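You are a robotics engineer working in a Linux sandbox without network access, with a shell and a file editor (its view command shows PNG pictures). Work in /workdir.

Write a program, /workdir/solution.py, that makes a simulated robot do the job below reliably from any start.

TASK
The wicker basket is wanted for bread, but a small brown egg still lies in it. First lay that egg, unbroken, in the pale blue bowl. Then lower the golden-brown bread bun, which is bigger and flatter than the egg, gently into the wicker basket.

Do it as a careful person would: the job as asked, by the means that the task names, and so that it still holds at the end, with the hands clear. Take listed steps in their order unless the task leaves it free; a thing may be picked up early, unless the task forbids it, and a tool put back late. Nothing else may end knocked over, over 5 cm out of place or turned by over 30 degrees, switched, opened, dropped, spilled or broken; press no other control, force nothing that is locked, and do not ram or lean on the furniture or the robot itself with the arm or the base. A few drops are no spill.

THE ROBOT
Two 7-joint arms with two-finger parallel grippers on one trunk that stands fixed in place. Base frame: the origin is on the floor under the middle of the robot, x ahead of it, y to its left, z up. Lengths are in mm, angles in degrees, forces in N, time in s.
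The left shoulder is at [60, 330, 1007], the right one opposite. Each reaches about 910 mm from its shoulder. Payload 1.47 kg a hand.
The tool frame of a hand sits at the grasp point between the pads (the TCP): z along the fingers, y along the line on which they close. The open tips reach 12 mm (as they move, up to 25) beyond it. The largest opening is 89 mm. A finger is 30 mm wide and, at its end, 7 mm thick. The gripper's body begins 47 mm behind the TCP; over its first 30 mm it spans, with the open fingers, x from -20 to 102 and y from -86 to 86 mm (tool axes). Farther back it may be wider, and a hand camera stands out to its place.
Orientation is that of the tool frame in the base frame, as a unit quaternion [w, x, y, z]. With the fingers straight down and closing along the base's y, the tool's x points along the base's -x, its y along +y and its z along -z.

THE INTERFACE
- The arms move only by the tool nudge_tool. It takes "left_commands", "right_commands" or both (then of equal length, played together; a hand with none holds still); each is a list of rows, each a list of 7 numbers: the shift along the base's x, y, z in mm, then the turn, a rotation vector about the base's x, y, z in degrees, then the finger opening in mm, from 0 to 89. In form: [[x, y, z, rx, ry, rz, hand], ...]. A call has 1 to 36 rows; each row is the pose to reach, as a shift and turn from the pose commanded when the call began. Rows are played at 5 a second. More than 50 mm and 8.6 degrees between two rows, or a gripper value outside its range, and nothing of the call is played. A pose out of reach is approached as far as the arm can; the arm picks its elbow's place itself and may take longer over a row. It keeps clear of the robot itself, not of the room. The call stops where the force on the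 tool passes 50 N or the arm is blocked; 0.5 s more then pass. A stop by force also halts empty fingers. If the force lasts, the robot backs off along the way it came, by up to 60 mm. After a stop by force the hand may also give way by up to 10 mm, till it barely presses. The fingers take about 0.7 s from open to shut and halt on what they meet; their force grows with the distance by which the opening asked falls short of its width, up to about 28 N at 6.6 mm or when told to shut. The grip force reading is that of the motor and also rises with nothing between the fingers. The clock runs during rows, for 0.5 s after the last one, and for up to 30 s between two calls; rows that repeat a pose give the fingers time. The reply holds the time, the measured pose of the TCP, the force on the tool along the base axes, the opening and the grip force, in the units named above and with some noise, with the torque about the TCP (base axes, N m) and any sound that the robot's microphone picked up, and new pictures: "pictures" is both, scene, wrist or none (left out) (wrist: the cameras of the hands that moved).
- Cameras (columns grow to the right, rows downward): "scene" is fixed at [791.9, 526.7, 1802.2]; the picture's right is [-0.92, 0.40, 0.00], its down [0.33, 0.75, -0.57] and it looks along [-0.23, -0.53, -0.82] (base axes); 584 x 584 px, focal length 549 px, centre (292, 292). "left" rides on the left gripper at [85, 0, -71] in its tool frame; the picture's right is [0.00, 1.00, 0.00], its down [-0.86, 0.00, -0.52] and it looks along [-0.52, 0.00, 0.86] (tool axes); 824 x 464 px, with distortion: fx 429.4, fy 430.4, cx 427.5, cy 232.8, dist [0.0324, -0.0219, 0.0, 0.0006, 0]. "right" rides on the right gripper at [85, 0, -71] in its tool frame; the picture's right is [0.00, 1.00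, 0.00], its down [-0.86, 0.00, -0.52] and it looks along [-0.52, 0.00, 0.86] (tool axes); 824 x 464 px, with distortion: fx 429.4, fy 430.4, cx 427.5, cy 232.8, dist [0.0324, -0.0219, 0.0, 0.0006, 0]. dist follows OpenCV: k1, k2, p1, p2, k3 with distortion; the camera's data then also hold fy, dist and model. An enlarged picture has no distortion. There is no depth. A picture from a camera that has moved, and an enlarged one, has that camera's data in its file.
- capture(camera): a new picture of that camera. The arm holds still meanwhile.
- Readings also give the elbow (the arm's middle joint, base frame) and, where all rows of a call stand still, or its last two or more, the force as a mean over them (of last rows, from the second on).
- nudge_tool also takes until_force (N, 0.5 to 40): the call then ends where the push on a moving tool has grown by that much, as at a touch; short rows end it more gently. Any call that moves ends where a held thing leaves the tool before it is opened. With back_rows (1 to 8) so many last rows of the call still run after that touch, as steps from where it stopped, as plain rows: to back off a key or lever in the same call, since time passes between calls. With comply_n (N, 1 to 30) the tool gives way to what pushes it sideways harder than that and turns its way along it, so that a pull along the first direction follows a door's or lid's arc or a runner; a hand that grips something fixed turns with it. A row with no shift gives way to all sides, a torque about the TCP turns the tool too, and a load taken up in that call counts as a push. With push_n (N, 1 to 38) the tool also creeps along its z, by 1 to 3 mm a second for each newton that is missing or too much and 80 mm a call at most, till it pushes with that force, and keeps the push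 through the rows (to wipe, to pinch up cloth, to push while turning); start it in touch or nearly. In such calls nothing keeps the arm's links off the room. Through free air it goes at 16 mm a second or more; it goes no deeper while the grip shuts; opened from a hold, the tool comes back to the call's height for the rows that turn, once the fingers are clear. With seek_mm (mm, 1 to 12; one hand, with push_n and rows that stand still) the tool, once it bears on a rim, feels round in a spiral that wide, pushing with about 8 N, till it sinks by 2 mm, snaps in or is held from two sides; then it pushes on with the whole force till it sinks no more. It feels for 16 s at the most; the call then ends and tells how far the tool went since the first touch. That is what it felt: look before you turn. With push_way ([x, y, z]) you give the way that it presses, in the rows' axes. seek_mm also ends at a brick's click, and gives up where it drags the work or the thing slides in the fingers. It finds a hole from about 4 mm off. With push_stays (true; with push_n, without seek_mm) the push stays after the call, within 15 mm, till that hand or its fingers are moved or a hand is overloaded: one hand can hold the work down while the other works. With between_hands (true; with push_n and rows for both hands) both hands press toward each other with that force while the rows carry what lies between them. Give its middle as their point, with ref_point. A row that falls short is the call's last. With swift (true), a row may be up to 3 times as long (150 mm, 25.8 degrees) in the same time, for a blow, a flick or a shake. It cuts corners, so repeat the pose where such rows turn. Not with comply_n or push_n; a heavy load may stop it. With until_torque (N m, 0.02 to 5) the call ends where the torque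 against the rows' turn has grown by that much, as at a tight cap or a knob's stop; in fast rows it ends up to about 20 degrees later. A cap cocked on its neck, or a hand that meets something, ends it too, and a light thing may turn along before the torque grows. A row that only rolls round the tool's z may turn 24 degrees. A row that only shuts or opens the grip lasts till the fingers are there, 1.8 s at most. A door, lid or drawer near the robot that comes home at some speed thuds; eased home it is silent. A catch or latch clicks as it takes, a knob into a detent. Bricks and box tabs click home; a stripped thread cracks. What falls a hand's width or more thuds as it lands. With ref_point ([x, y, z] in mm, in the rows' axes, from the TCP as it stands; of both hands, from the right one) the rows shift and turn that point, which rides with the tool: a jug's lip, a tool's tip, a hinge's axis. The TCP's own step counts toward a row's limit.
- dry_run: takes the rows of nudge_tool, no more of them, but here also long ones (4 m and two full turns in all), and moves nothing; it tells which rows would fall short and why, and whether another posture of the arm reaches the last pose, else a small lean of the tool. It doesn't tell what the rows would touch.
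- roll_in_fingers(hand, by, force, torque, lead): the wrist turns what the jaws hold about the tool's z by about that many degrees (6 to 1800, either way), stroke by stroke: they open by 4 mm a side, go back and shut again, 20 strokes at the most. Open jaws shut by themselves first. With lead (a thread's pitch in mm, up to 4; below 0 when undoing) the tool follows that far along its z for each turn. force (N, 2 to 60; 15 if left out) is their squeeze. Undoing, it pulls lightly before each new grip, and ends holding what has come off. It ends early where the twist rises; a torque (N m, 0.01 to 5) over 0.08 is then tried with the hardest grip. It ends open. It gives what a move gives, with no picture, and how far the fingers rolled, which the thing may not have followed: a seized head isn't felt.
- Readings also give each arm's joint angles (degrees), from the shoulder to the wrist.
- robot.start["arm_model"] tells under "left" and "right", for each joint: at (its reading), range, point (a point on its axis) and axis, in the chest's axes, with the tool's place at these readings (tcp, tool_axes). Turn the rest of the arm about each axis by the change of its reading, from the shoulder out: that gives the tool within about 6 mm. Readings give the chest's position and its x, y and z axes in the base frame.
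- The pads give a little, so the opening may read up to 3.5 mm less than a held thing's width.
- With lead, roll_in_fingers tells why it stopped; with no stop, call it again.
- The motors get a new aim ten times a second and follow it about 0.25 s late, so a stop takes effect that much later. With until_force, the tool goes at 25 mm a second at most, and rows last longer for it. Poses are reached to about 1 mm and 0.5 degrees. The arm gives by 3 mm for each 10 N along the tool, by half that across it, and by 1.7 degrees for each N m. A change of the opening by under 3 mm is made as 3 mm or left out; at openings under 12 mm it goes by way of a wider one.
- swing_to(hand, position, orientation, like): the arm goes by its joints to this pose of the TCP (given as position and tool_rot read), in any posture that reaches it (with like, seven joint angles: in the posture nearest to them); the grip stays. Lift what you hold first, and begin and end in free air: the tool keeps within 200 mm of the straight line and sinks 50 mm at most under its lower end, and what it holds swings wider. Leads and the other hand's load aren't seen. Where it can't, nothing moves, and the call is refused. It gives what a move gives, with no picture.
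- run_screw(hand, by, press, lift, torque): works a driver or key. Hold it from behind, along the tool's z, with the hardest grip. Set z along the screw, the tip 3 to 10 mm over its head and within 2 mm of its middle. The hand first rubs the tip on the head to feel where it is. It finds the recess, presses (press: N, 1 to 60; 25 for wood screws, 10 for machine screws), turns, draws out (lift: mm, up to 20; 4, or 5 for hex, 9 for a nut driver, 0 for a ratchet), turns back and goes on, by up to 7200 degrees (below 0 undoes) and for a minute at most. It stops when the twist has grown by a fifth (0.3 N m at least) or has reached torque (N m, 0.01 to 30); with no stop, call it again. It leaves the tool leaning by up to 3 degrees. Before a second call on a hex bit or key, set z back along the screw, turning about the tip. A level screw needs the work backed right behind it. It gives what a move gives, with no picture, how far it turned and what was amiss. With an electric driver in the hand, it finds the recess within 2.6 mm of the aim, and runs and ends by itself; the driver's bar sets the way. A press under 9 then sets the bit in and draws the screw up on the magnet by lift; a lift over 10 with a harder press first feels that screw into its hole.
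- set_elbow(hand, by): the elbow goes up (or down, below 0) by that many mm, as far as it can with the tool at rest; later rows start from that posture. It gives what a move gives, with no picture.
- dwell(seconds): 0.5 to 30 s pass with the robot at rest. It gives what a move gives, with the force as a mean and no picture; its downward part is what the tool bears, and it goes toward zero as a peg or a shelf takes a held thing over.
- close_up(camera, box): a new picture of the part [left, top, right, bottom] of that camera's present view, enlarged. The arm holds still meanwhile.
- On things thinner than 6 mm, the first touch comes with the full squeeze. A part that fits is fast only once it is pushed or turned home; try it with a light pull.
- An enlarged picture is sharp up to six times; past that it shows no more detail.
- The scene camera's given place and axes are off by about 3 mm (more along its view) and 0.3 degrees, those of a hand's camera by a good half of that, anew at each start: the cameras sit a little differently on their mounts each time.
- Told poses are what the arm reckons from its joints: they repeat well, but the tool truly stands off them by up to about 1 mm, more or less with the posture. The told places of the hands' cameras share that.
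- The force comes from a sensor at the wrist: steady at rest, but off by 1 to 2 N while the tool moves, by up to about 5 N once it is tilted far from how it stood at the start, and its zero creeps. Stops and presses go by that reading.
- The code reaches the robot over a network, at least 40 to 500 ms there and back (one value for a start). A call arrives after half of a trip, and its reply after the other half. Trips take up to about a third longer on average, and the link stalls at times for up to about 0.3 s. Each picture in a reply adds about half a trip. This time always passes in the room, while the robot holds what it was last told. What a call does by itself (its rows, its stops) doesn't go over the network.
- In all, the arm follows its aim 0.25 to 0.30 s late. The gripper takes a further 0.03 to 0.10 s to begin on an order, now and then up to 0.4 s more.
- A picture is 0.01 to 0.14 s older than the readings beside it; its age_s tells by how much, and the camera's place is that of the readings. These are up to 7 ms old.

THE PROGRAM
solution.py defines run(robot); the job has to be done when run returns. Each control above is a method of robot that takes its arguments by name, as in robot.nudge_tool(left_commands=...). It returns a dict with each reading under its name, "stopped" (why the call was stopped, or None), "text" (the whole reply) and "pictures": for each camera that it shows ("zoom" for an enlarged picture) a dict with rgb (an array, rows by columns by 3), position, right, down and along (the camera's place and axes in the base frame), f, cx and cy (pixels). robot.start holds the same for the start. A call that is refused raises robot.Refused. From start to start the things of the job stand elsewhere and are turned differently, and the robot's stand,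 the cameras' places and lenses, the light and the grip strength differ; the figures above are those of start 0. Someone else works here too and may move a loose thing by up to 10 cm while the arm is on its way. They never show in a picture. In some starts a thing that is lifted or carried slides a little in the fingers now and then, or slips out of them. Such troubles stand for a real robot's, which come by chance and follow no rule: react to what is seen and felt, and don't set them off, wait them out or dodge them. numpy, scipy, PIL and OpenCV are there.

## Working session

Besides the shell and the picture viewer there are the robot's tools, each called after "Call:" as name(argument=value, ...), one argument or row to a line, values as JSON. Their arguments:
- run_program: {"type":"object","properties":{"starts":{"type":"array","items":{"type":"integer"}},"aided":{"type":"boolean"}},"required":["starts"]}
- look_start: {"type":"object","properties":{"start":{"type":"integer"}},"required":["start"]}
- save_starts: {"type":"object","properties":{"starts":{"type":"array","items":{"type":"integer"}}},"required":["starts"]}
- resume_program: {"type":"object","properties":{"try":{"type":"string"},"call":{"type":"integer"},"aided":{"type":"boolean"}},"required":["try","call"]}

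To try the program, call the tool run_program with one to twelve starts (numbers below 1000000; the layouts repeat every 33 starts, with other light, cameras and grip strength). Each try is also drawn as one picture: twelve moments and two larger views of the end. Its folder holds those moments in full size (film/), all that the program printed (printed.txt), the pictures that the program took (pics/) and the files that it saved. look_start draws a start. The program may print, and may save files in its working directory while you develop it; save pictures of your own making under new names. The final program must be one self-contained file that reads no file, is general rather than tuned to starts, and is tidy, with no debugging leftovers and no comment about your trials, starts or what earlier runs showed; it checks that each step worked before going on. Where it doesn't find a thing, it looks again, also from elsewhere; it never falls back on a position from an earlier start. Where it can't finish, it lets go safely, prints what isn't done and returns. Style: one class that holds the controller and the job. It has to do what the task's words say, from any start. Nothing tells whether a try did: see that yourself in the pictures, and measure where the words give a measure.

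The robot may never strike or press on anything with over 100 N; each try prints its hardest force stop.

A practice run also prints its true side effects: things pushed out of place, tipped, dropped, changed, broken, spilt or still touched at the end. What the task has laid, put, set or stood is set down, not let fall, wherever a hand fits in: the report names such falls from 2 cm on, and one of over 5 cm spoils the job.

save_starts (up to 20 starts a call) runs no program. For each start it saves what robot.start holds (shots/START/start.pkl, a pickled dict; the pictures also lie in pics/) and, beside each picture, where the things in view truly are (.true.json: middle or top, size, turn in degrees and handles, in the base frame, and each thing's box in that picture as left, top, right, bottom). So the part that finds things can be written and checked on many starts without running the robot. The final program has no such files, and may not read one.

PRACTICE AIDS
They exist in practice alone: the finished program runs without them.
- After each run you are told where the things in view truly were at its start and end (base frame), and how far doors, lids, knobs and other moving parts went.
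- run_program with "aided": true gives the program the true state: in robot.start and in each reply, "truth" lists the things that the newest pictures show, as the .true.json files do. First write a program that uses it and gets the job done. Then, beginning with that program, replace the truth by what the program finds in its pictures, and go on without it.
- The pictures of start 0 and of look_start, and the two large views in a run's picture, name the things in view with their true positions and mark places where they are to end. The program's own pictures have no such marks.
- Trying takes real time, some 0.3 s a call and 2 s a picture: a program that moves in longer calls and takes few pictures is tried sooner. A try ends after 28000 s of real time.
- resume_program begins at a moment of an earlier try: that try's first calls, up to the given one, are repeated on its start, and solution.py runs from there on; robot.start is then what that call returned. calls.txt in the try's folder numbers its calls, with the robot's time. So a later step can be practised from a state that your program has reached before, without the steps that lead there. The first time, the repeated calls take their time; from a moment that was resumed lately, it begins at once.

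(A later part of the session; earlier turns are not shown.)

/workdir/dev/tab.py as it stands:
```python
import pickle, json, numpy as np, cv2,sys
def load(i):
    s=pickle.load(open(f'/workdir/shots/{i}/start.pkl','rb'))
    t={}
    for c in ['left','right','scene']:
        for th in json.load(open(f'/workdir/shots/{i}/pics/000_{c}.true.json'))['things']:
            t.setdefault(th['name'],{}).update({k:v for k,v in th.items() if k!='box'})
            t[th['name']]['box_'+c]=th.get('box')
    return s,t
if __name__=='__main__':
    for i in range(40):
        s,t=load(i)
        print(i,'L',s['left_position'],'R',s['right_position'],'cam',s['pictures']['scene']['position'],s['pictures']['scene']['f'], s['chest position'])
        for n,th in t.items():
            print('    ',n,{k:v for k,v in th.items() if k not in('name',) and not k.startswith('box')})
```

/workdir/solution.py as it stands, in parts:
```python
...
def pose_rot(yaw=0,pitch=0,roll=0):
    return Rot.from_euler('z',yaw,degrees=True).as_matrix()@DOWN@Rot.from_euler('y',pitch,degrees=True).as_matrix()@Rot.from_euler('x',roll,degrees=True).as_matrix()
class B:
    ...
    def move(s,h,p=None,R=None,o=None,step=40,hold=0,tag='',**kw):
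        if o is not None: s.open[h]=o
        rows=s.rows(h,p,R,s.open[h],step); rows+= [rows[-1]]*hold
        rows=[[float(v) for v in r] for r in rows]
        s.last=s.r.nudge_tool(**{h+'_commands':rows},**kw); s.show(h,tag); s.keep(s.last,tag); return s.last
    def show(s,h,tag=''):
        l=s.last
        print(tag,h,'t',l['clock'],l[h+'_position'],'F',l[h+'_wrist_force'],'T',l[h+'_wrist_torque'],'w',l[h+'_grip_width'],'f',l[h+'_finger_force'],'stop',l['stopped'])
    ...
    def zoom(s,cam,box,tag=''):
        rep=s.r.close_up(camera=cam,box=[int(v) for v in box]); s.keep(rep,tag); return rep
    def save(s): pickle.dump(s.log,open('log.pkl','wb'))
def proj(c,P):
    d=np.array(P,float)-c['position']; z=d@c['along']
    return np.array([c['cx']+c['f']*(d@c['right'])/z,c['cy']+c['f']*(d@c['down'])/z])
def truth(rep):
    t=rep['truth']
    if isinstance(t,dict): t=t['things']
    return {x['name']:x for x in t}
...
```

View /workdir/dev/a.png

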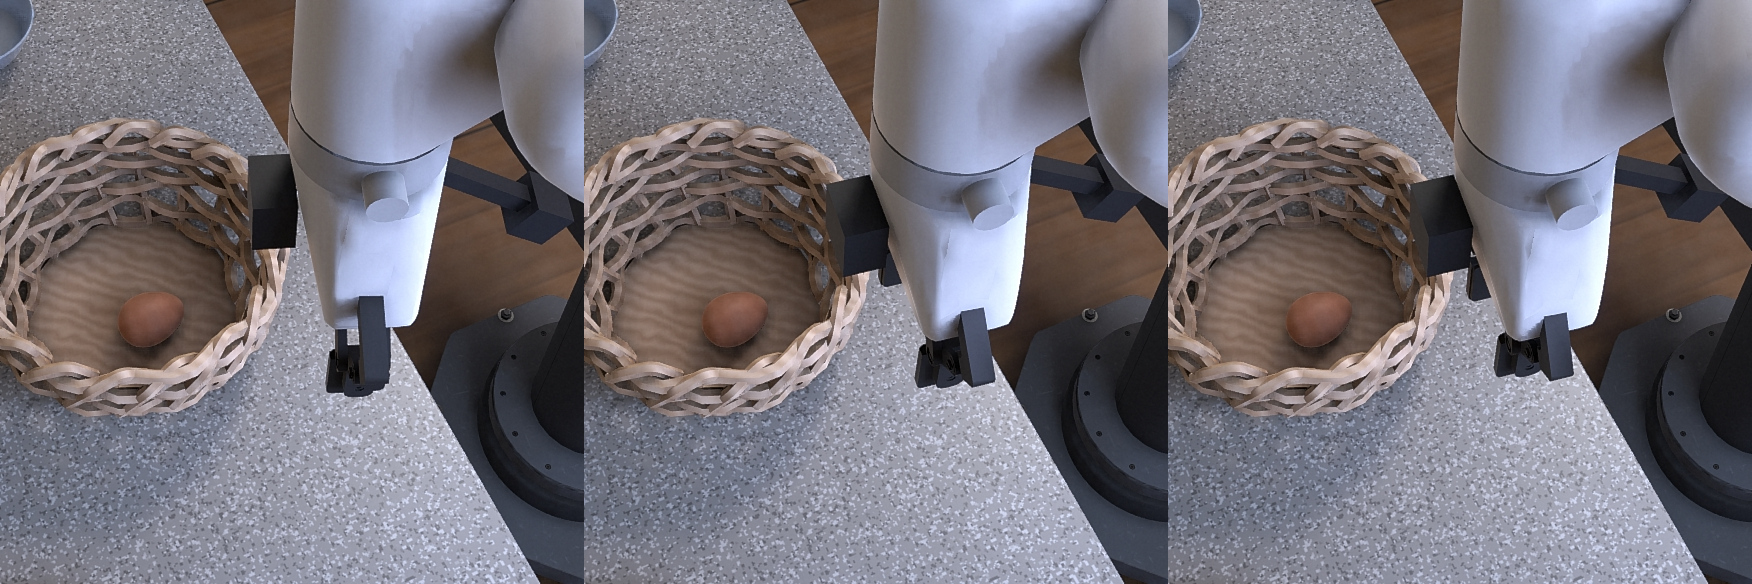

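```bash
cd /workdir; cat > dev/kin.py <<'E'
class Arm:
    def __init__(s,model,chest):
        s.at=np.array(model['at']); s.range=np.array(model['range']); s.point=np.array(model['point'])+chest
        s.axis=np.array(model['axis']); s.axis/=np.linalg.norm(s.axis,axis=1)[:,None]
        s.tcp=np.array(model['tcp'])+chest; s.R=np.array(model['tool_axes']).T
    def fk(s,q):
        R=np.eye(3); t=np.zeros(3); P=[];A=[]
        Q=Rot.from_rotvec(s.axis*np.radians(q-s.at)[:,None]).as_matrix()
        for i in range(7):
            P.append(R@s.point[i]+t); A.append(R@s.axis[i])
            t=t+R@(s.point[i]-Q[i]@s.point[i]); R=R@Q[i]
        return R@s.tcp+t,R@s.R,np.array(P),np.array(A)
    def ik(s,p,R,q,it=100):
        q=np.array(q,float)
        for _ in range(it):
            x,X,P,A=s.fk(q); e=np.r_[p-x,200*Rot.from_matrix(R@X.T).as_rotvec()]
            if np.linalg.norm(e)<0.1: break
            J=np.vstack([np.cross(A,x-P).T,200*A.T])
            d=np.degrees(J.T@np.linalg.solve(J@J.T+100*np.eye(6),e)); d*=min(1,15/np.abs(d).max())
            q=np.clip(q+d,s.range[:,0],s.range[:,1])
        return q,np.linalg.norm(e)
def quat(R):
    x,y,z,w=Rot.from_matrix(R).as_quat(); return [float(w),float(x),float(y),float(z)]
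E
cat dev/base.py dev/kin.py > dev/lib.py; cat > dev/t1.py <<'E'
import sys; sys.path.insert(0,'/workdir/dev')
from tab import *; from lib import *
s,t=load(0)
for h in ['left','right']:
    a=Arm(s['arm_model'][h],np.array(s['chest position']))
    for q4 in [0,10,20,23,26,30,40,140,150,157,165]:
        q=a.at.copy(); q[3]=q4; x,X,P,A=a.fk(q); print(h,q4,round(np.linalg.norm(P[4]-P[0]),1),end='; ')
    print()
    x,X,P,A=a.fk(np.zeros(7)); print(x.round(),X.round(2),P.round(),A.round(2))
a=Arm(s['arm_model']['left'],np.array(s['chest position']))
print(a.fk(np.array([-3.8, 43.1, 70.4, 21.6, -53.2, 125.8, -166.1]))[0])
E
python3 dev/t1.py
```

```text
left 0 636.0; left 10 644.8; left 20 648.6; left 23 648.8; left 26 648.6; left 30 647.6; left 40 641.7; left 140 341.7; left 150 293.1; left 157 257.9; left 165 216.8; 
[ -41.  330. 1889.] [[-1.  0. -0.]
 [-0. -1. -0.]
 [-0. -0.  1.]] [[  60.  330. 1007.]
 [  60.  330. 1007.]
 [  60.  330. 1300.]
 [ 112.  330. 1300.]
 [  35.  330. 1643.]
 [  35.  330. 1643.]
 [ -41.  330. 1740.]] [[ 0.  0. -1.]
 [-0.  1.  0.]
 [ 0. -0. -1.]
 [-0.  1. -0.]
 [-0. -0. -1.]
 [-0.  1.  0.]
 [ 0.  0. -1.]]
right 0 636.0; right 10 644.7; right 20 648.6; right 23 648.8; right 26 648.6; right 30 647.6; right 40 641.7; right 140 341.6; right 150 292.9; right 157 257.7; right 165 216.7; 
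[ -41. -330. 1889.] [[-1. -0.  0.]
 [ 0. -1.  0.]
 [ 0.  0.  1.]] [[  60. -330. 1007.]
 [  60. -330. 1007.]
 [  60. -330. 1300.]
 [ 112. -330. 1300.]
 [  35. -330. 1643.]
 [  35. -330. 1643.]
 [ -41. -330. 1740.]] [[ 0.  0.  1.]
 [ 0.  1.  0.]
 [-0. -0.  1.]
 [ 0.  1. -0.]
 [-0.  0.  1.]
 [ 0.  1. -0.]
 [ 0.  0.  1.]]
[ 602.17158737  231.67517543 1204.0004705 ]
```

```bash
cd /workdir; cat dev/lib.py > solution.py; cat >> solution.py <<'E'
def run(robot):
    b=B(robot); T=truth(robot.start)
    sc=robot.start['pictures']['scene']
    P=np.array([720,230,1300.])
    v=P+[-70,0,0]-sc['position']; v/=np.linalg.norm(v)
    z=np.array([1.,0,0]); z-=v*(z@v); z/=np.linalg.norm(z)
    u=proj(sc,P-70*z); box=[u[0]-125,u[1]-125,u[0]+125,u[1]+125]
    for name,R in [('side',np.c_[np.cross(v,z),v,z]),('back',np.c_[v,np.cross(z,v),z]),('front',np.c_[-v,np.cross(z,-v),z])]:
        try:
            b.last=robot.swing_to(hand='left',position=P.tolist(),orientation=quat(R)); b.show('left',name)
        except robot.Refused as e:
            print(name,e); continue
        for o in ([89,60,43] if name!='front' else [89]):
            b.move('left',o=o,hold=1,tag=name,pictures='wrist' if name=='side' else 'none')
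            b.zoom('scene',box,f'{name}{o}')
    b.last=robot.swing_to(hand='left',position=[400,330,1250],orientation=quat(pose_rot(180))); b.show('left','park'); print(b.last['text'])
    c=np.array(T['bun']['centre'])
    for d in (200,120):
        R=pose_rot(180,25)
        if R[0,2]<0: R=pose_rot(180,-25)
        b.move('left',c-d*R[:,2],R,o=89,tag=f'bun{d}',pictures='wrist')
    b.move('left',c-250*R[:,2],R)
    c=np.array(T['egg']['centre'])
    for d in (220,140):
        R=Rot.from_euler('z',-25,degrees=True).as_matrix()@pose_rot(180,20)
        if R[0,2]<0: R=Rot.from_euler('z',-25,degrees=True).as_matrix()@pose_rot(180,-20)
        b.move('left',c-d*R[:,2],R,tag=f'egg{d}',pictures='wrist')
    b.zoom('scene',[160,240,330,410],'basket')
    b.save()
E
```

```text
(no output)
```

Call:
run_program(
  starts=[0],
  aided=true,
)

```text
start 0: the program ran to its end; ended at 33 s after 24 calls; force stops 0; side effects: none; picture: runs/004_start0/film.png
truly, at the start (base frame, mm): egg middle [661.0, 46.0, 935.0], turned -86.0 degrees; blue bowl middle [706.0, -309.0, 935.0], turned 153.0 degrees; bun middle [788.0, 275.0, 928.0]; wicker basket middle [668.0, 20.0, 960.0], turned 180.0 degrees
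truly, at the end (base frame, mm): egg middle [661.0, 46.0, 935.0], turned -86.0 degrees; blue bowl middle [706.0, -309.0, 935.0], turned 153.0 degrees; bun middle [788.0, 275.0, 928.0]; wicker basket middle [668.0, 20.0, 960.0], turned 180.0 degrees
side left t 3.2 [720.8, 229.9, 1299.8] F [-0.2, 0.1, 0.4] T [0.01, 0.04, -0.02] w 88.8 f 0.0 stop None
side left t 4.2 [720.7, 229.8, 1299.9] F [-0.3, 0.4, 0.3] T [0.0, 0.03, -0.06] w 88.8 f 0.2 stop None
side left t 5.7 [720.7, 229.8, 1299.8] F [-0.3, 0.3, 0.4] T [0.01, 0.05, -0.04] w 60.0 f 0.2 stop None
side left t 6.9 [720.7, 229.8, 1299.8] F [-0.2, 0.4, 0.5] T [0.01, 0.06, -0.05] w 42.8 f 0.0 stop None
back left t 9.1 [720.6, 229.8, 1300.2] F [-0.3, 0.2, -0.4] T [0.0, -0.07, -0.03] w 42.8 f 0.2 stop None
back left t 10.4 [720.4, 229.6, 1300.3] F [-0.2, 0.0, -0.3] T [0.01, -0.04, -0.01] w 88.4 f 0.0 stop None
back left t 11.8 [720.4, 229.6, 1300.3] F [-0.2, 0.0, -0.3] T [0.0, -0.05, -0.01] w 59.6 f 0.0 stop None
back left t 13.1 [720.4, 229.5, 1300.3] F [-0.2, -0.1, -0.3] T [0.01, -0.05, 0.0] w 42.4 f 0.0 stop None
front left t 17.1 [720.5, 229.7, 1300.0] F [-0.4, 0.2, -0.4] T [0.0, -0.08, -0.03] w 42.4 f 0.1 stop None
front left t 18.5 [720.5, 230.0, 1299.7] F [0.3, -0.1, -0.4] T [0.01, -0.05, 0.0] w 88.4 f 0.1 stop None
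park left t 21.5 [399.8, 330.0, 1250.0] F [-0.2, -0.1, -0.3] T [0.01, -0.03, 0.0] w 88.4 f 0.1 stop None
clock: 21.5
left_position: [399.8, 330.0, 1250.0]
left_tool_rot: [-0.002, 1.0, 0.001, 0.001]
left_wrist_force: [-0.2, -0.1, -0.3]
left_wrist_torque: [0.01, -0.03, 0.0]
left_grip_width: 88.4
left_finger_force: 0.1
left_joint angles: [-2.3, -15.9, 1.8, 85.1, 0.3, 110.6, -0.4]
left_elbow: [31.0, 327.0, 1303.1]
right_position: [344.0, -186.3, 1230.3]
right_tool_rot: [-0.001, 0.0, 1.0, 0.001]
right_wrist_force: [-0.2, 0.2, -0.1]
right_wrist_torque: [-0.03, -0.03, 0.0]
right_grip_width: 88.8
right_finger_force: 0.1
right_joint angles: [65.5, -25.2, -24.6, 93.6, -10.7, 109.2, -140.5]
right_elbow: [46.0, -413.0, 1291.8]
chest position: [-0.1, 0.1, 1007.0]
chest axes: [[1.0, 0.0001, 0.0], [-0.0001, 1.0, 0.0], [0.0, 0.0, 1.0]]
bun200 left t 24.6 [703.9, 276.2, 1110.3] F [-0.4, 0.4, -0.8] T [-0.04, -0.11, -0.02] w 88.4 f 0.1 stop None
bun120 left t 26.6 [736.7, 274.4, 1037.1] F [-0.3, 0.3, 0.2] T [-0.04, -0.03, -0.02] w 88.4 f 0.0 stop None
 left t 28.0 [682.4, 274.3, 1152.9] F [0.7, 0.3, -1.3] T [-0.04, 0.02, -0.01] w 88.4 f 0.0 stop None
egg220 left t 30.5 [593.5, 78.8, 1142.4] F [-0.3, -0.1, 0.3] T [0.01, -0.05, 0.02] w 88.4 f 0.1 stop None
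egg140 left t 32.4 [617.4, 65.2, 1066.9] F [-0.4, 0.0, -0.2] T [0.0, -0.06, 0.01] w 88.4 f 0.1 stop None
```

```bash
cd /workdir; cat > dev/t2.py <<'E'
import sys; sys.path.insert(0,'/workdir/dev')
from lib import *
from PIL import Image
L=pickle.load(open('runs/004_start0/log.pkl','rb'))
out=[]
for tag,r in L:
    if tag in('side89','side43','back89','back60','back43','front89'):
        c=r['pictures']['zoom']; w,x,y,z=r['left_tool_rot']; R=Rot.from_quat([x,y,z,w]).as_matrix(); p=np.array(r['left_position'])
        ax=R[:,0] if tag.startswith('side') else R[:,1]
        zz,aa=np.meshgrid(np.arange(-220,40,0.4),np.arange(-120,120,0.4))
        P=p+zz[...,None]*R[:,2]+aa[...,None]*ax; d=P-c['position']; Z=d@c['along']
        im=cv2.remap(c['rgb'],(c['cx']-.5+c['f']*(d@c['right'])/Z).astype('f4'),(c['cy']-.5+c['f']*(d@c['down'])/Z).astype('f4'),cv2.INTER_CUBIC)
        im=(255*(im/255)**0.7).astype('u1')
        g=im.copy()
        for v in range(-220,40,20): X=int((v+220)/.4); cv2.line(g,(X,0),(X,600),(0,255,0),1); cv2.putText(im,str(v),(X,12),0,.4,(255,255,0))
        for v in range(-120,120,20): X=int((v+120)/.4); cv2.line(g,(0,X),(650,X),(0,255,0),1); cv2.putText(im,str(v),(0,X),0,.4,(255,255,0))
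        out.append(cv2.addWeighted(im,.75,g,.25,0))
Image.fromarray(np.vstack([np.hstack(out[:3]),np.hstack(out[3:])])).save('dev/a.png')
W=[r['pictures']['left']['rgb'] for t,r in L if 'left' in r['pictures']]
print(len(W))
Image.fromarray(np.vstack([np.hstack(W[1:3]),np.hstack(W[3:5]),np.hstack(W[5:7])])).save('dev/b.png')
E
python3 dev/t2.py
```

```text
Traceback (most recent call last):
  File "/workdir/dev/t2.py", line 8, in <module>
    c=r['pictures']['zoom']; w,x,y,z=r['left_tool_rot']; R=Rot.from_quat([x,y,z,w]).as_matrix(); p=np.array(r['left_position'])
                                     ~^^^^^^^^^^^^^^^^^
KeyError: 'left_tool_rot'
```

View /workdir/dev/a.png

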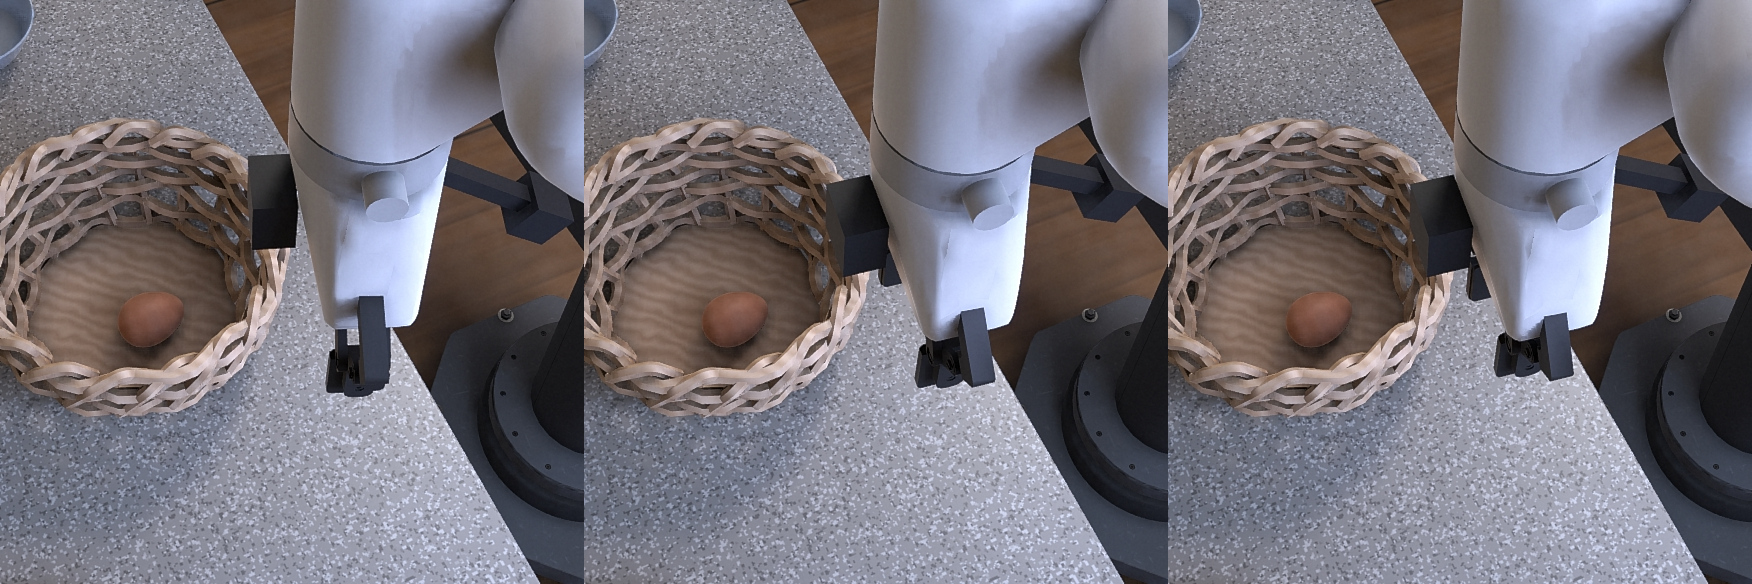

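View /workdir/dev/b.png

```text
The path /workdir/dev/b.png does not exist. Please provide a valid path.
```

```bash
cd /workdir; python3 - <<'E'
s=open('dev/t2.py').read()
s=s.replace("""for tag,r in L:
    if tag in(""","""z_=None
P0=np.array([720,230,1300.]); cam=np.array([791.9, 526.7, 1802.2])
v=P0+[-70,0,0]-cam; v/=np.linalg.norm(v); z0=np.array([1.,0,0]); z0-=v*(z0@v); z0/=np.linalg.norm(z0)
RS={'side':np.c_[np.cross(v,z0),v,z0],'back':np.c_[v,np.cross(z0,v),z0],'front':np.c_[-v,np.cross(z0,-v),z0]}
for tag,r in L:
    if tag in(""").replace("""w,x,y,z=r['left_tool_rot']; R=Rot.from_quat([x,y,z,w]).as_matrix(); p=np.array(r['left_position'])""","R=RS[tag[:-2]]; p=P0+[.5,-.2,0]")
open('dev/t2.py','w').write(s)
E
python3 dev/t2.py
```

```text
7
```

View /workdir/dev/a.png

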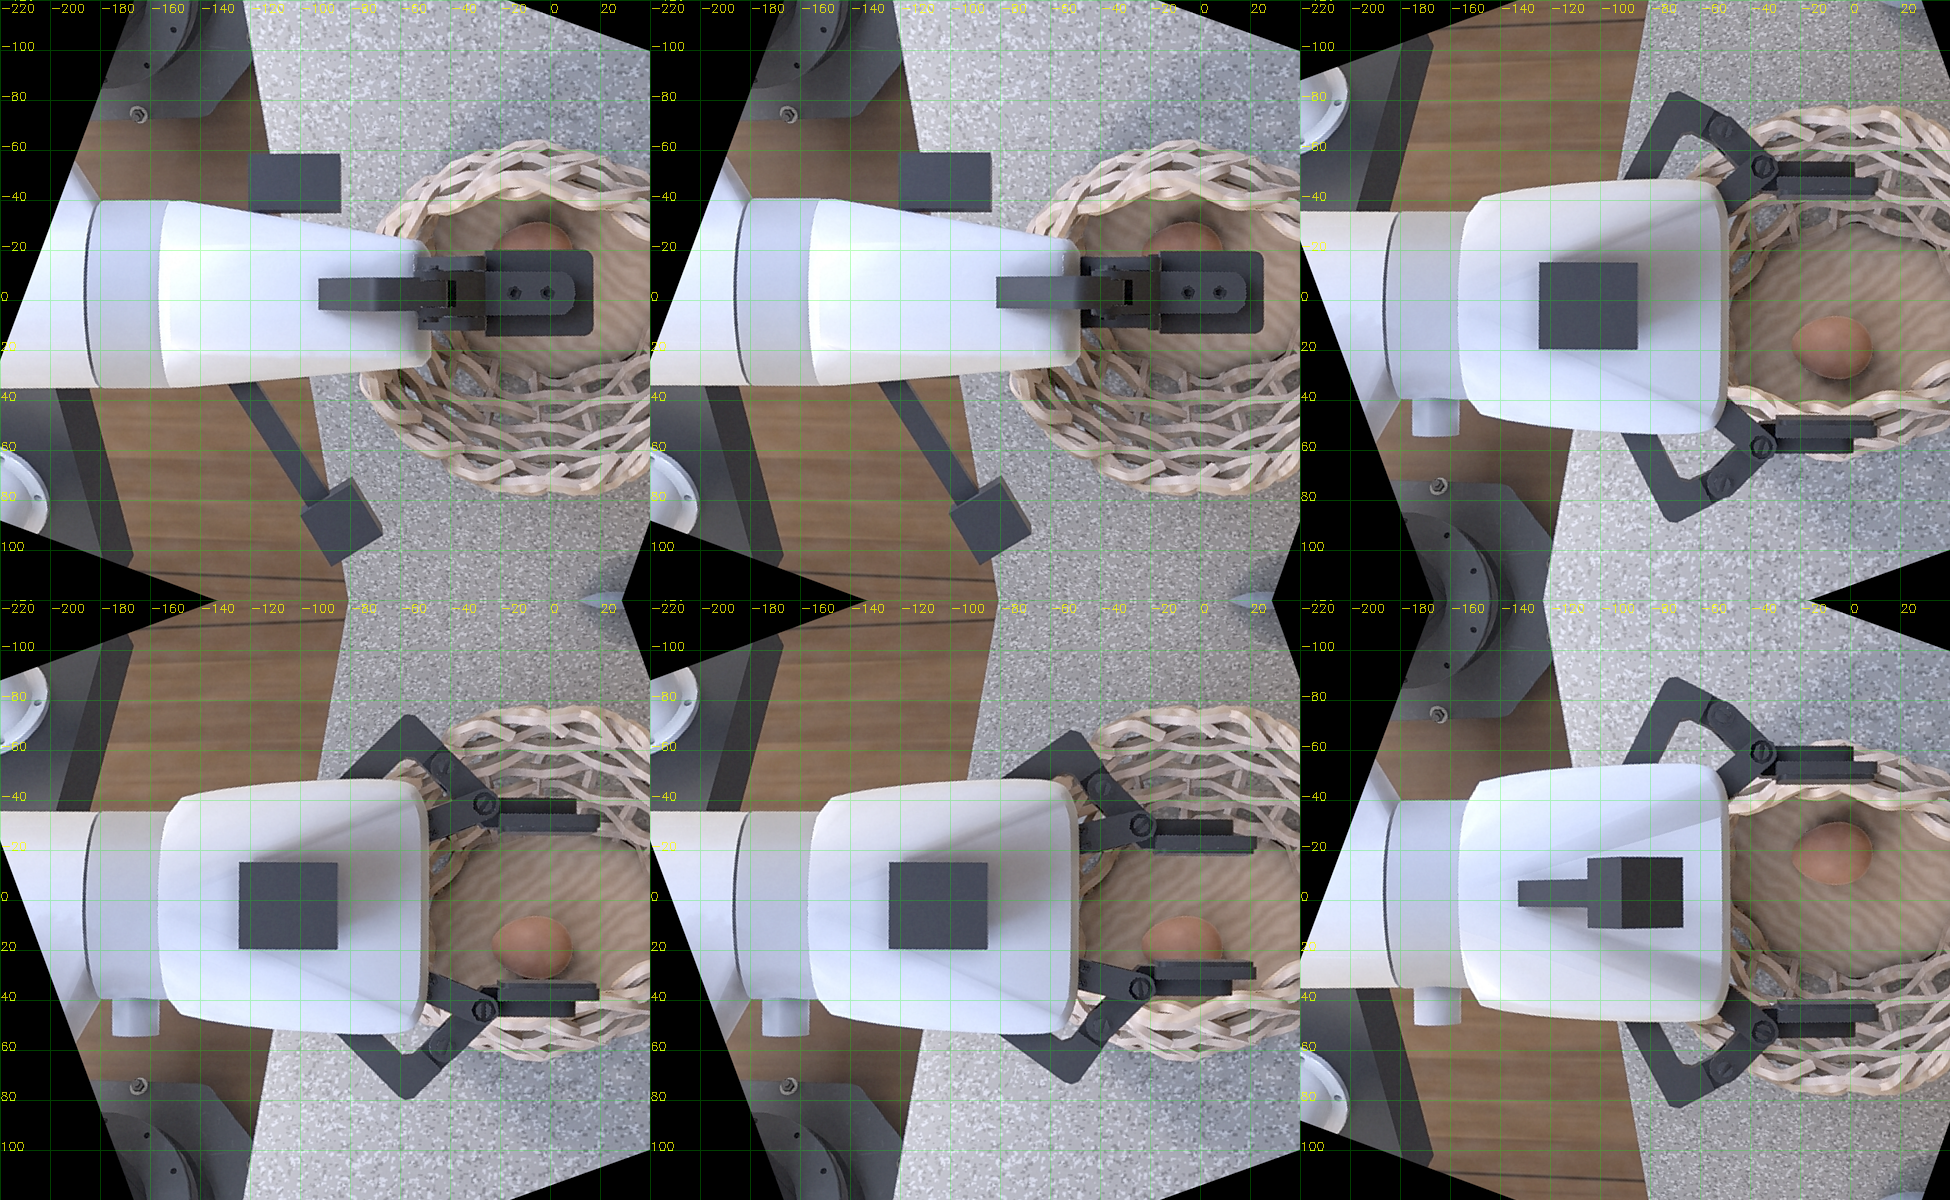

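View /workdir/dev/b.png

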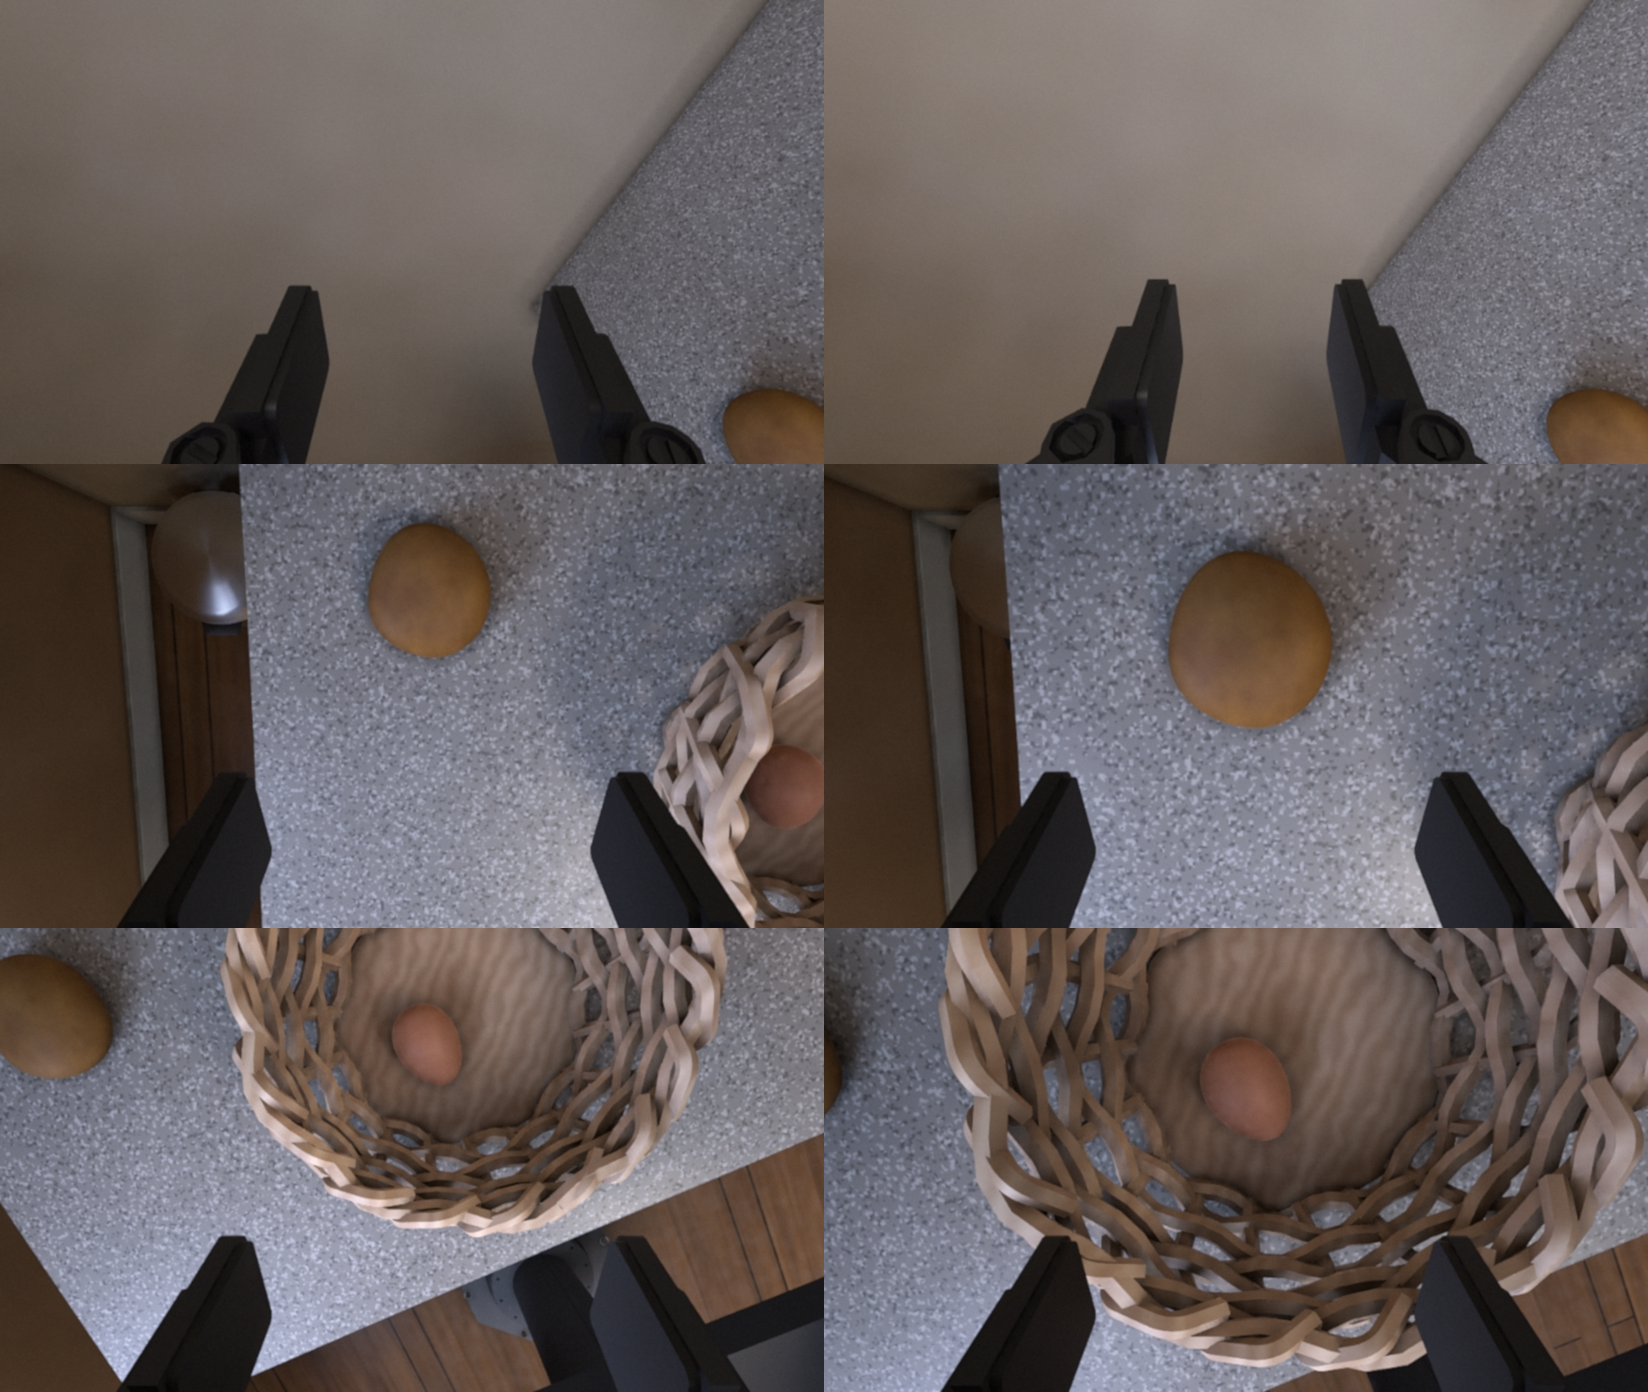

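```bash
cd /workdir; cat >> dev/base.py <<'E'
def lean(az,tilt,roll=0):
    return Rot.from_euler('z',az,degrees=True).as_matrix()@Rot.from_euler('y',-tilt,degrees=True).as_matrix()@Rot.from_euler('z',roll,degrees=True).as_matrix()@np.diag([1.,-1,-1])
E
cat dev/base.py dev/kin.py > dev/lib.py; cat dev/lib.py > solution.py; cat >> solution.py <<'E'
def run(robot):
    b=B(robot); T=truth(robot.start)
    b.last=robot.swing_to(hand='left',position=[400,330,1200],orientation=quat(lean(0,20))); b.show('left','park')
    c=np.array(T['bun']['centre']); R=lean(0,15)
    b.move('left',c-150*R[:,2],R,o=89)
    b.move('left',c-40*R[:,2],R,o=89,pictures='wrist',tag='pre')
    b.move('left',c+[0,0,7],R,step=10,pictures='wrist',tag='at')
    for o in np.arange(84,66,-1.):
        r=b.move('left',o=o,hold=1,tag=f'o{o}')
        f=r['left_finger_force']
        if f>4.0: break
        if o<82: b.move('left',o=89)
    b.move('left',tag='grip',pictures='wrist',hold=2)
    print(robot.dwell(seconds=1)['text'])
    r=b.move('left',c+[0,0,27],step=5,hold=3,tag='lift',pictures='both'); print(r['left_mean force'],truth(r)['bun'])
    r=robot.dwell(seconds=5); print(r['left_mean force'],r['left_finger_force'],r['left_grip_width'])
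    r=b.move('left',c+[0,0,150],step=20,hold=3,tag='lift',pictures='both'); print(r['left_mean force'],truth(r)['bun'])
    r=b.move('left',c+[0,0,13],step=20,hold=3,tag='down'); print(r['left_mean force'])
    for z in range(11,2,-1):
        r=b.move('left',c+[0,0,z],step=20,hold=3,tag='down'); print(r['left_mean force'])
        if r['left_mean force'][2]>2: break
    b.move('left',o=89)
    b.move('left',c-150*R[:,2],R,o=89,pictures='wrist',tag='after')
    b.move('left',[400,330,1200])
    b.save()
E
```

```text
(no output)
```

Call:
run_program(
  starts=[0],
  aided=true,
)

```text
start 0: the program crashed; ended at 58 s after 42 calls; force stops 0; side effects: none; picture: runs/005_start0/film.png
truly, at the start (base frame, mm): egg middle [661.0, 46.0, 935.0], turned -86.0 degrees; blue bowl middle [706.0, -309.0, 935.0], turned 153.0 degrees; bun middle [788.0, 275.0, 928.0]; wicker basket middle [668.0, 20.0, 960.0], turned 180.0 degrees
truly, at the end (base frame, mm): egg middle [661.0, 46.0, 935.0], turned -86.0 degrees; blue bowl middle [706.0, -309.0, 935.0], turned 153.0 degrees; bun middle [788.0, 275.0, 928.0]; wicker basket middle [668.0, 20.0, 960.0], turned 180.0 degrees
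0.0 stop None
o69.0 left t 40.0 [787.9, 275.5, 934.0] F [-0.1, 0.0, 0.0] T [0.01, -0.02, 0.0] w 69.2 f 0.2 stop None
 left t 41.1 [787.9, 275.6, 934.0] F [-0.1, 0.0, -0.2] T [0.01, -0.03, 0.01] w 88.8 f 0.1 stop None
o68.0 left t 42.5 [787.9, 275.6, 934.1] F [-0.2, 0.1, 0.1] T [0.0, -0.03, 0.01] w 68.0 f 0.4 stop None
 left t 43.5 [787.9, 275.6, 934.1] F [-0.1, 0.1, -0.2] T [-0.02, -0.03, 0.01] w 88.8 f 0.0 stop None
o67.0 left t 44.8 [787.9, 275.6, 934.2] F [-0.1, 0.0, 0.1] T [0.01, -0.01, 0.01] w 67.2 f 0.6 stop None
 left t 46.0 [787.9, 275.7, 934.2] F [-0.3, 0.0, -0.4] T [0.01, -0.06, 0.01] w 88.8 f 0.1 stop None
grip left t 47.1 [787.9, 275.7, 934.2] F [-0.1, 0.0, -0.3] T [0.0, -0.03, 0.01] w 88.8 f 0.0 stop None
clock: 48.7
left_position: [787.9, 275.7, 934.2]
left_tool_rot: [0.001, 0.991, -0.001, 0.132]
left_wrist_force: [0.0, 0.1, -0.2]
left_mean force: [-0.05, 0.02, -0.24]
left_wrist_torque: [0.0, -0.02, 0.01]
left_grip_width: 88.8
left_finger_force: 0.0
left_joint angles: [-148.2, -55.3, 126.7, 60.7, 45.7, 66.6, -14.3]
left_elbow: [301.9, 229.0, 1147.7]
right_position: [344.1, -186.3, 1230.3]
right_tool_rot: [-0.001, 0.001, 1.0, 0.001]
right_wrist_force: [-0.1, 0.0, -0.1]
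right_mean force: [-0.09, 0.06, -0.07]
right_wrist_torque: [0.0, -0.01, 0.0]
right_grip_width: 88.8
right_finger_force: 0.0
right_joint angles: [65.5, -25.2, -24.6, 93.6, -10.7, 109.2, -140.5]
right_elbow: [46.0, -413.0, 1291.8]
chest position: [-0.1, 0.1, 1007.0]
chest axes: [[1.0, 0.0, 0.0], [0.0, 1.0, 0.0], [0.0, 0.0, 1.0]]
lift left t 50.8 [788.2, 274.6, 954.3] F [-0.2, 0.2, -0.5] T [-0.02, -0.05, 0.0] w 88.8 f 0.0 stop None
[-0.24, 0.2, -0.49] {'name': 'bun', 'centre': [788.0, 275.0, 928.0], 'corners': [[801.0, 239.0, 929.0], [827.0, 289.0, 928.0], [774.0, 313.0, 926.0], [748.0, 262.0, 927.0]], 'top_z': 948.0}
[-0.29, 0.26, -0.5] 0.0 88.8
lift left t 58.2 [787.5, 275.4, 1053.9] F [-0.8, -0.5, -0.5] T [0.07, -0.13, 0.03] w 88.8 f 0.0 stop None
Traceback (most recent call last):
  File "solution.py", line 82, in run
    r=b.move('left',c+[0,0,150],step=20,hold=3,tag='lift',pictures='both'); print(r['left_mean force'],truth(r)['bun'])
                                                                                  ~^^^^^^^^^^^^^^^^^^^
KeyError: 'left_mean force'
```

```bash
cd /workdir; d=$(ls -d runs/*/ | tail -1); grep -v '^\(left_\|right_\|chest\|clock\)' $d/printed.txt | cut -c1-300
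```

```text
park left t 3.0 [400.6, 330.2, 1200.0] F [0.0, 0.2, 0.0] T [-0.03, 0.0, -0.01] w 88.8 f 0.0 stop None
 left t 5.7 [748.5, 274.8, 1072.4] F [0.0, 0.3, -0.3] T [-0.04, -0.01, 0.0] w 88.8 f 0.1 stop None
pre left t 7.6 [777.5, 274.5, 968.4] F [-0.2, -0.1, 0.1] T [0.02, -0.03, 0.01] w 88.8 f 0.0 stop None
at left t 9.8 [788.4, 275.3, 933.7] F [-0.3, -0.1, -0.1] T [0.02, -0.05, 0.01] w 88.8 f 0.0 stop None
o84.0 left t 11.0 [788.4, 275.3, 933.7] F [-0.3, -0.1, -0.1] T [0.02, -0.06, 0.01] w 84.0 f 0.1 stop None
o83.0 left t 11.9 [788.4, 275.3, 933.7] F [-0.3, -0.1, -0.1] T [0.02, -0.05, 0.0] w 84.0 f 0.0 stop None
o82.0 left t 12.9 [788.4, 275.3, 933.7] F [-0.3, 0.0, -0.2] T [0.0, -0.05, 0.0] w 80.8 f 0.0 stop None
o81.0 left t 13.8 [788.4, 275.3, 933.7] F [-0.3, -0.1, -0.1] T [0.02, -0.05, 0.01] w 80.8 f 0.0 stop None
 left t 14.8 [788.4, 275.3, 933.7] F [-0.2, -0.1, -0.1] T [0.01, -0.03, 0.01] w 88.8 f 0.1 stop None
o80.0 left t 16.0 [788.4, 275.3, 933.7] F [-0.3, 0.0, -0.3] T [0.01, -0.06, 0.01] w 80.0 f 0.1 stop None
 left t 16.9 [788.4, 275.3, 933.7] F [-0.3, 0.0, -0.3] T [0.01, -0.05, 0.01] w 88.8 f 0.1 stop None
o79.0 left t 18.1 [788.4, 275.4, 933.7] F [-0.3, -0.2, -0.2] T [0.04, -0.06, 0.01] w 78.8 f 0.0 stop None
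 left t 19.0 [788.4, 275.3, 933.7] F [-0.3, -0.1, -0.2] T [0.02, -0.06, 0.01] w 88.8 f 0.1 stop None
o78.0 left t 20.2 [788.4, 275.4, 933.7] F [-0.4, 0.0, -0.3] T [0.01, -0.07, 0.01] w 78.0 f 0.0 stop None
 left t 21.1 [788.4, 275.4, 933.8] F [-0.2, 0.0, -0.2] T [0.01, -0.04, 0.01] w 88.8 f 0.1 stop None
o77.0 left t 22.3 [788.4, 275.4, 933.8] F [-0.2, -0.1, -0.2] T [0.03, -0.04, 0.01] w 76.8 f 0.5 stop None
 left t 23.2 [788.4, 275.5, 933.8] F [-0.2, 0.0, -0.3] T [0.0, -0.04, 0.01] w 88.8 f 0.1 stop None
o76.0 left t 24.4 [788.4, 275.5, 933.8] F [-0.3, 0.0, -0.1] T [0.02, -0.05, 0.01] w 76.0 f 0.7 stop None
 left t 25.8 [788.4, 275.5, 933.8] F [-0.3, 0.0, -0.1] T [0.01, -0.05, 0.01] w 88.8 f 0.0 stop None
o75.0 left t 26.9 [788.4, 275.5, 933.9] F [-0.4, 0.0, -0.1] T [0.01, -0.06, 0.01] w 74.8 f 0.4 stop None
 left t 27.9 [788.4, 275.6, 933.8] F [-0.3, 0.0, -0.2] T [0.01, -0.05, 0.0] w 88.8 f 0.1 stop None
o74.0 left t 29.0 [788.4, 275.6, 933.9] F [-0.4, 0.0, -0.1] T [0.01, -0.06, 0.01] w 74.0 f 0.4 stop None
 left t 30.0 [788.4, 275.6, 933.9] F [-0.3, -0.2, -0.2] T [0.03, -0.06, 0.01] w 88.8 f 0.0 stop None
o73.0 left t 31.1 [788.4, 275.7, 934.0] F [-0.3, -0.1, -0.1] T [0.02, -0.06, 0.02] w 73.2 f 0.5 stop None
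 left t 32.1 [788.4, 275.7, 934.0] F [-0.4, -0.1, -0.2] T [0.01, -0.06, 0.01] w 88.8 f 0.0 stop None
o72.0 left t 33.5 [788.4, 275.7, 934.1] F [-0.4, -0.2, -0.2] T [0.03, -0.06, 0.01] w 72.0 f 0.3 stop None
 left t 34.4 [788.4, 275.8, 934.1] F [-0.5, -0.2, -0.3] T [0.03, -0.09, 0.01] w 88.8 f 0.1 stop None
o71.0 left t 35.6 [788.4, 275.8, 934.2] F [-0.4, -0.3, -0.1] T [0.04, -0.06, 0.02] w 71.2 f 0.3 stop None
 left t 36.5 [788.4, 275.8, 934.2] F [-0.3, -0.1, -0.3] T [0.02, -0.06, 0.01] w 88.8 f 0.0 stop None
o70.0 left t 37.7 [788.2, 275.8, 934.1] F [-0.4, -0.2, -0.1] T [0.03, -0.06, 0.01] w 70.0 f 0.4 stop None
 left t 38.8 [787.9, 275.6, 933.9] F [-0.1, 0.0, -0.3] T [0.0, -0.04, 0.01] w 88.8 f 0.0 stop None
o69.0 left t 40.0 [787.9, 275.5, 934.0] F [-0.1, 0.0, 0.0] T [0.01, -0.02, 0.0] w 69.2 f 0.2 stop None
 left t 41.1 [787.9, 275.6, 934.0] F [-0.1, 0.0, -0.2] T [0.01, -0.03, 0.01] w 88.8 f 0.1 stop None
o68.0 left t 42.5 [787.9, 275.6, 934.1] F [-0.2, 0.1, 0.1] T [0.0, -0.03, 0.01] w 68.0 f 0.4 stop None
 left t 43.5 [787.9, 275.6, 934.1] F [-0.1, 0.1, -0.2] T [-0.02, -0.03, 0.01] w 88.8 f 0.0 stop None
o67.0 left t 44.8 [787.9, 275.6, 934.2] F [-0.1, 0.0, 0.1] T [0.01, -0.01, 0.01] w 67.2 f 0.6 stop None
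 left t 46.0 [787.9, 275.7, 934.2] F [-0.3, 0.0, -0.4] T [0.01, -0.06, 0.01] w 88.8 f 0.1 stop None
grip left t 47.1 [787.9, 275.7, 934.2] F [-0.1, 0.0, -0.3] T [0.0, -0.03, 0.01] w 88.8 f 0.0 stop None
lift left t 50.8 [788.2, 274.6, 954.3] F [-0.2, 0.2, -0.5] T [-0.02, -0.05, 0.0] w 88.8 f 0.0 stop None
[-0.24, 0.2, -0.49] {'name': 'bun', 'centre': [788.0, 275.0, 928.0], 'corners': [[801.0, 239.0, 929.0], [827.0, 289.0, 928.0], [774.0, 313.0, 926.0], [748.0, 262.0, 927.0]], 'top_z': 948.0}
[-0.29, 0.26, -0.5] 0.0 88.8
lift left t 58.2 [787.5, 275.4, 1053.9] F [-0.8, -0.5, -0.5] T [0.07, -0.13, 0.03] w 88.8 f 0.0 stop None
Traceback (most recent call last):
  File "solution.py", line 82, in run
    r=b.move('left',c+[0,0,150],step=20,hold=3,tag='lift',pictures='both'); print(r['left_mean force'],truth(r)['bun'])
                                                                                  ~^^^^^^^^^^^^^^^^^^^
KeyError: 'left_mean force'
```

```bash
cd /workdir; ls runs/005_start0/pics/*.png; python3 -c "
from PIL import Image; import numpy as np,glob
f=sorted(glob.glob('runs/005_start0/pics/*left.png'))[1:5]
I=[np.array(Image.open(x).convert('RGB')) for x in f]
Image.fromarray(np.vstack([np.hstack(I[:2]),np.hstack(I[2:])])).save('dev/a.png')
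"
```

```text
runs/005_start0/pics/000_left.png
runs/005_start0/pics/000_right.png
runs/005_start0/pics/000_scene.png
runs/005_start0/pics/004_left.png
runs/005_start0/pics/005_left.png
runs/005_start0/pics/046_left.png
runs/005_start0/pics/048_left.png
runs/005_start0/pics/048_scene.png
runs/005_start0/pics/051_left.png
runs/005_start0/pics/051_scene.png
```

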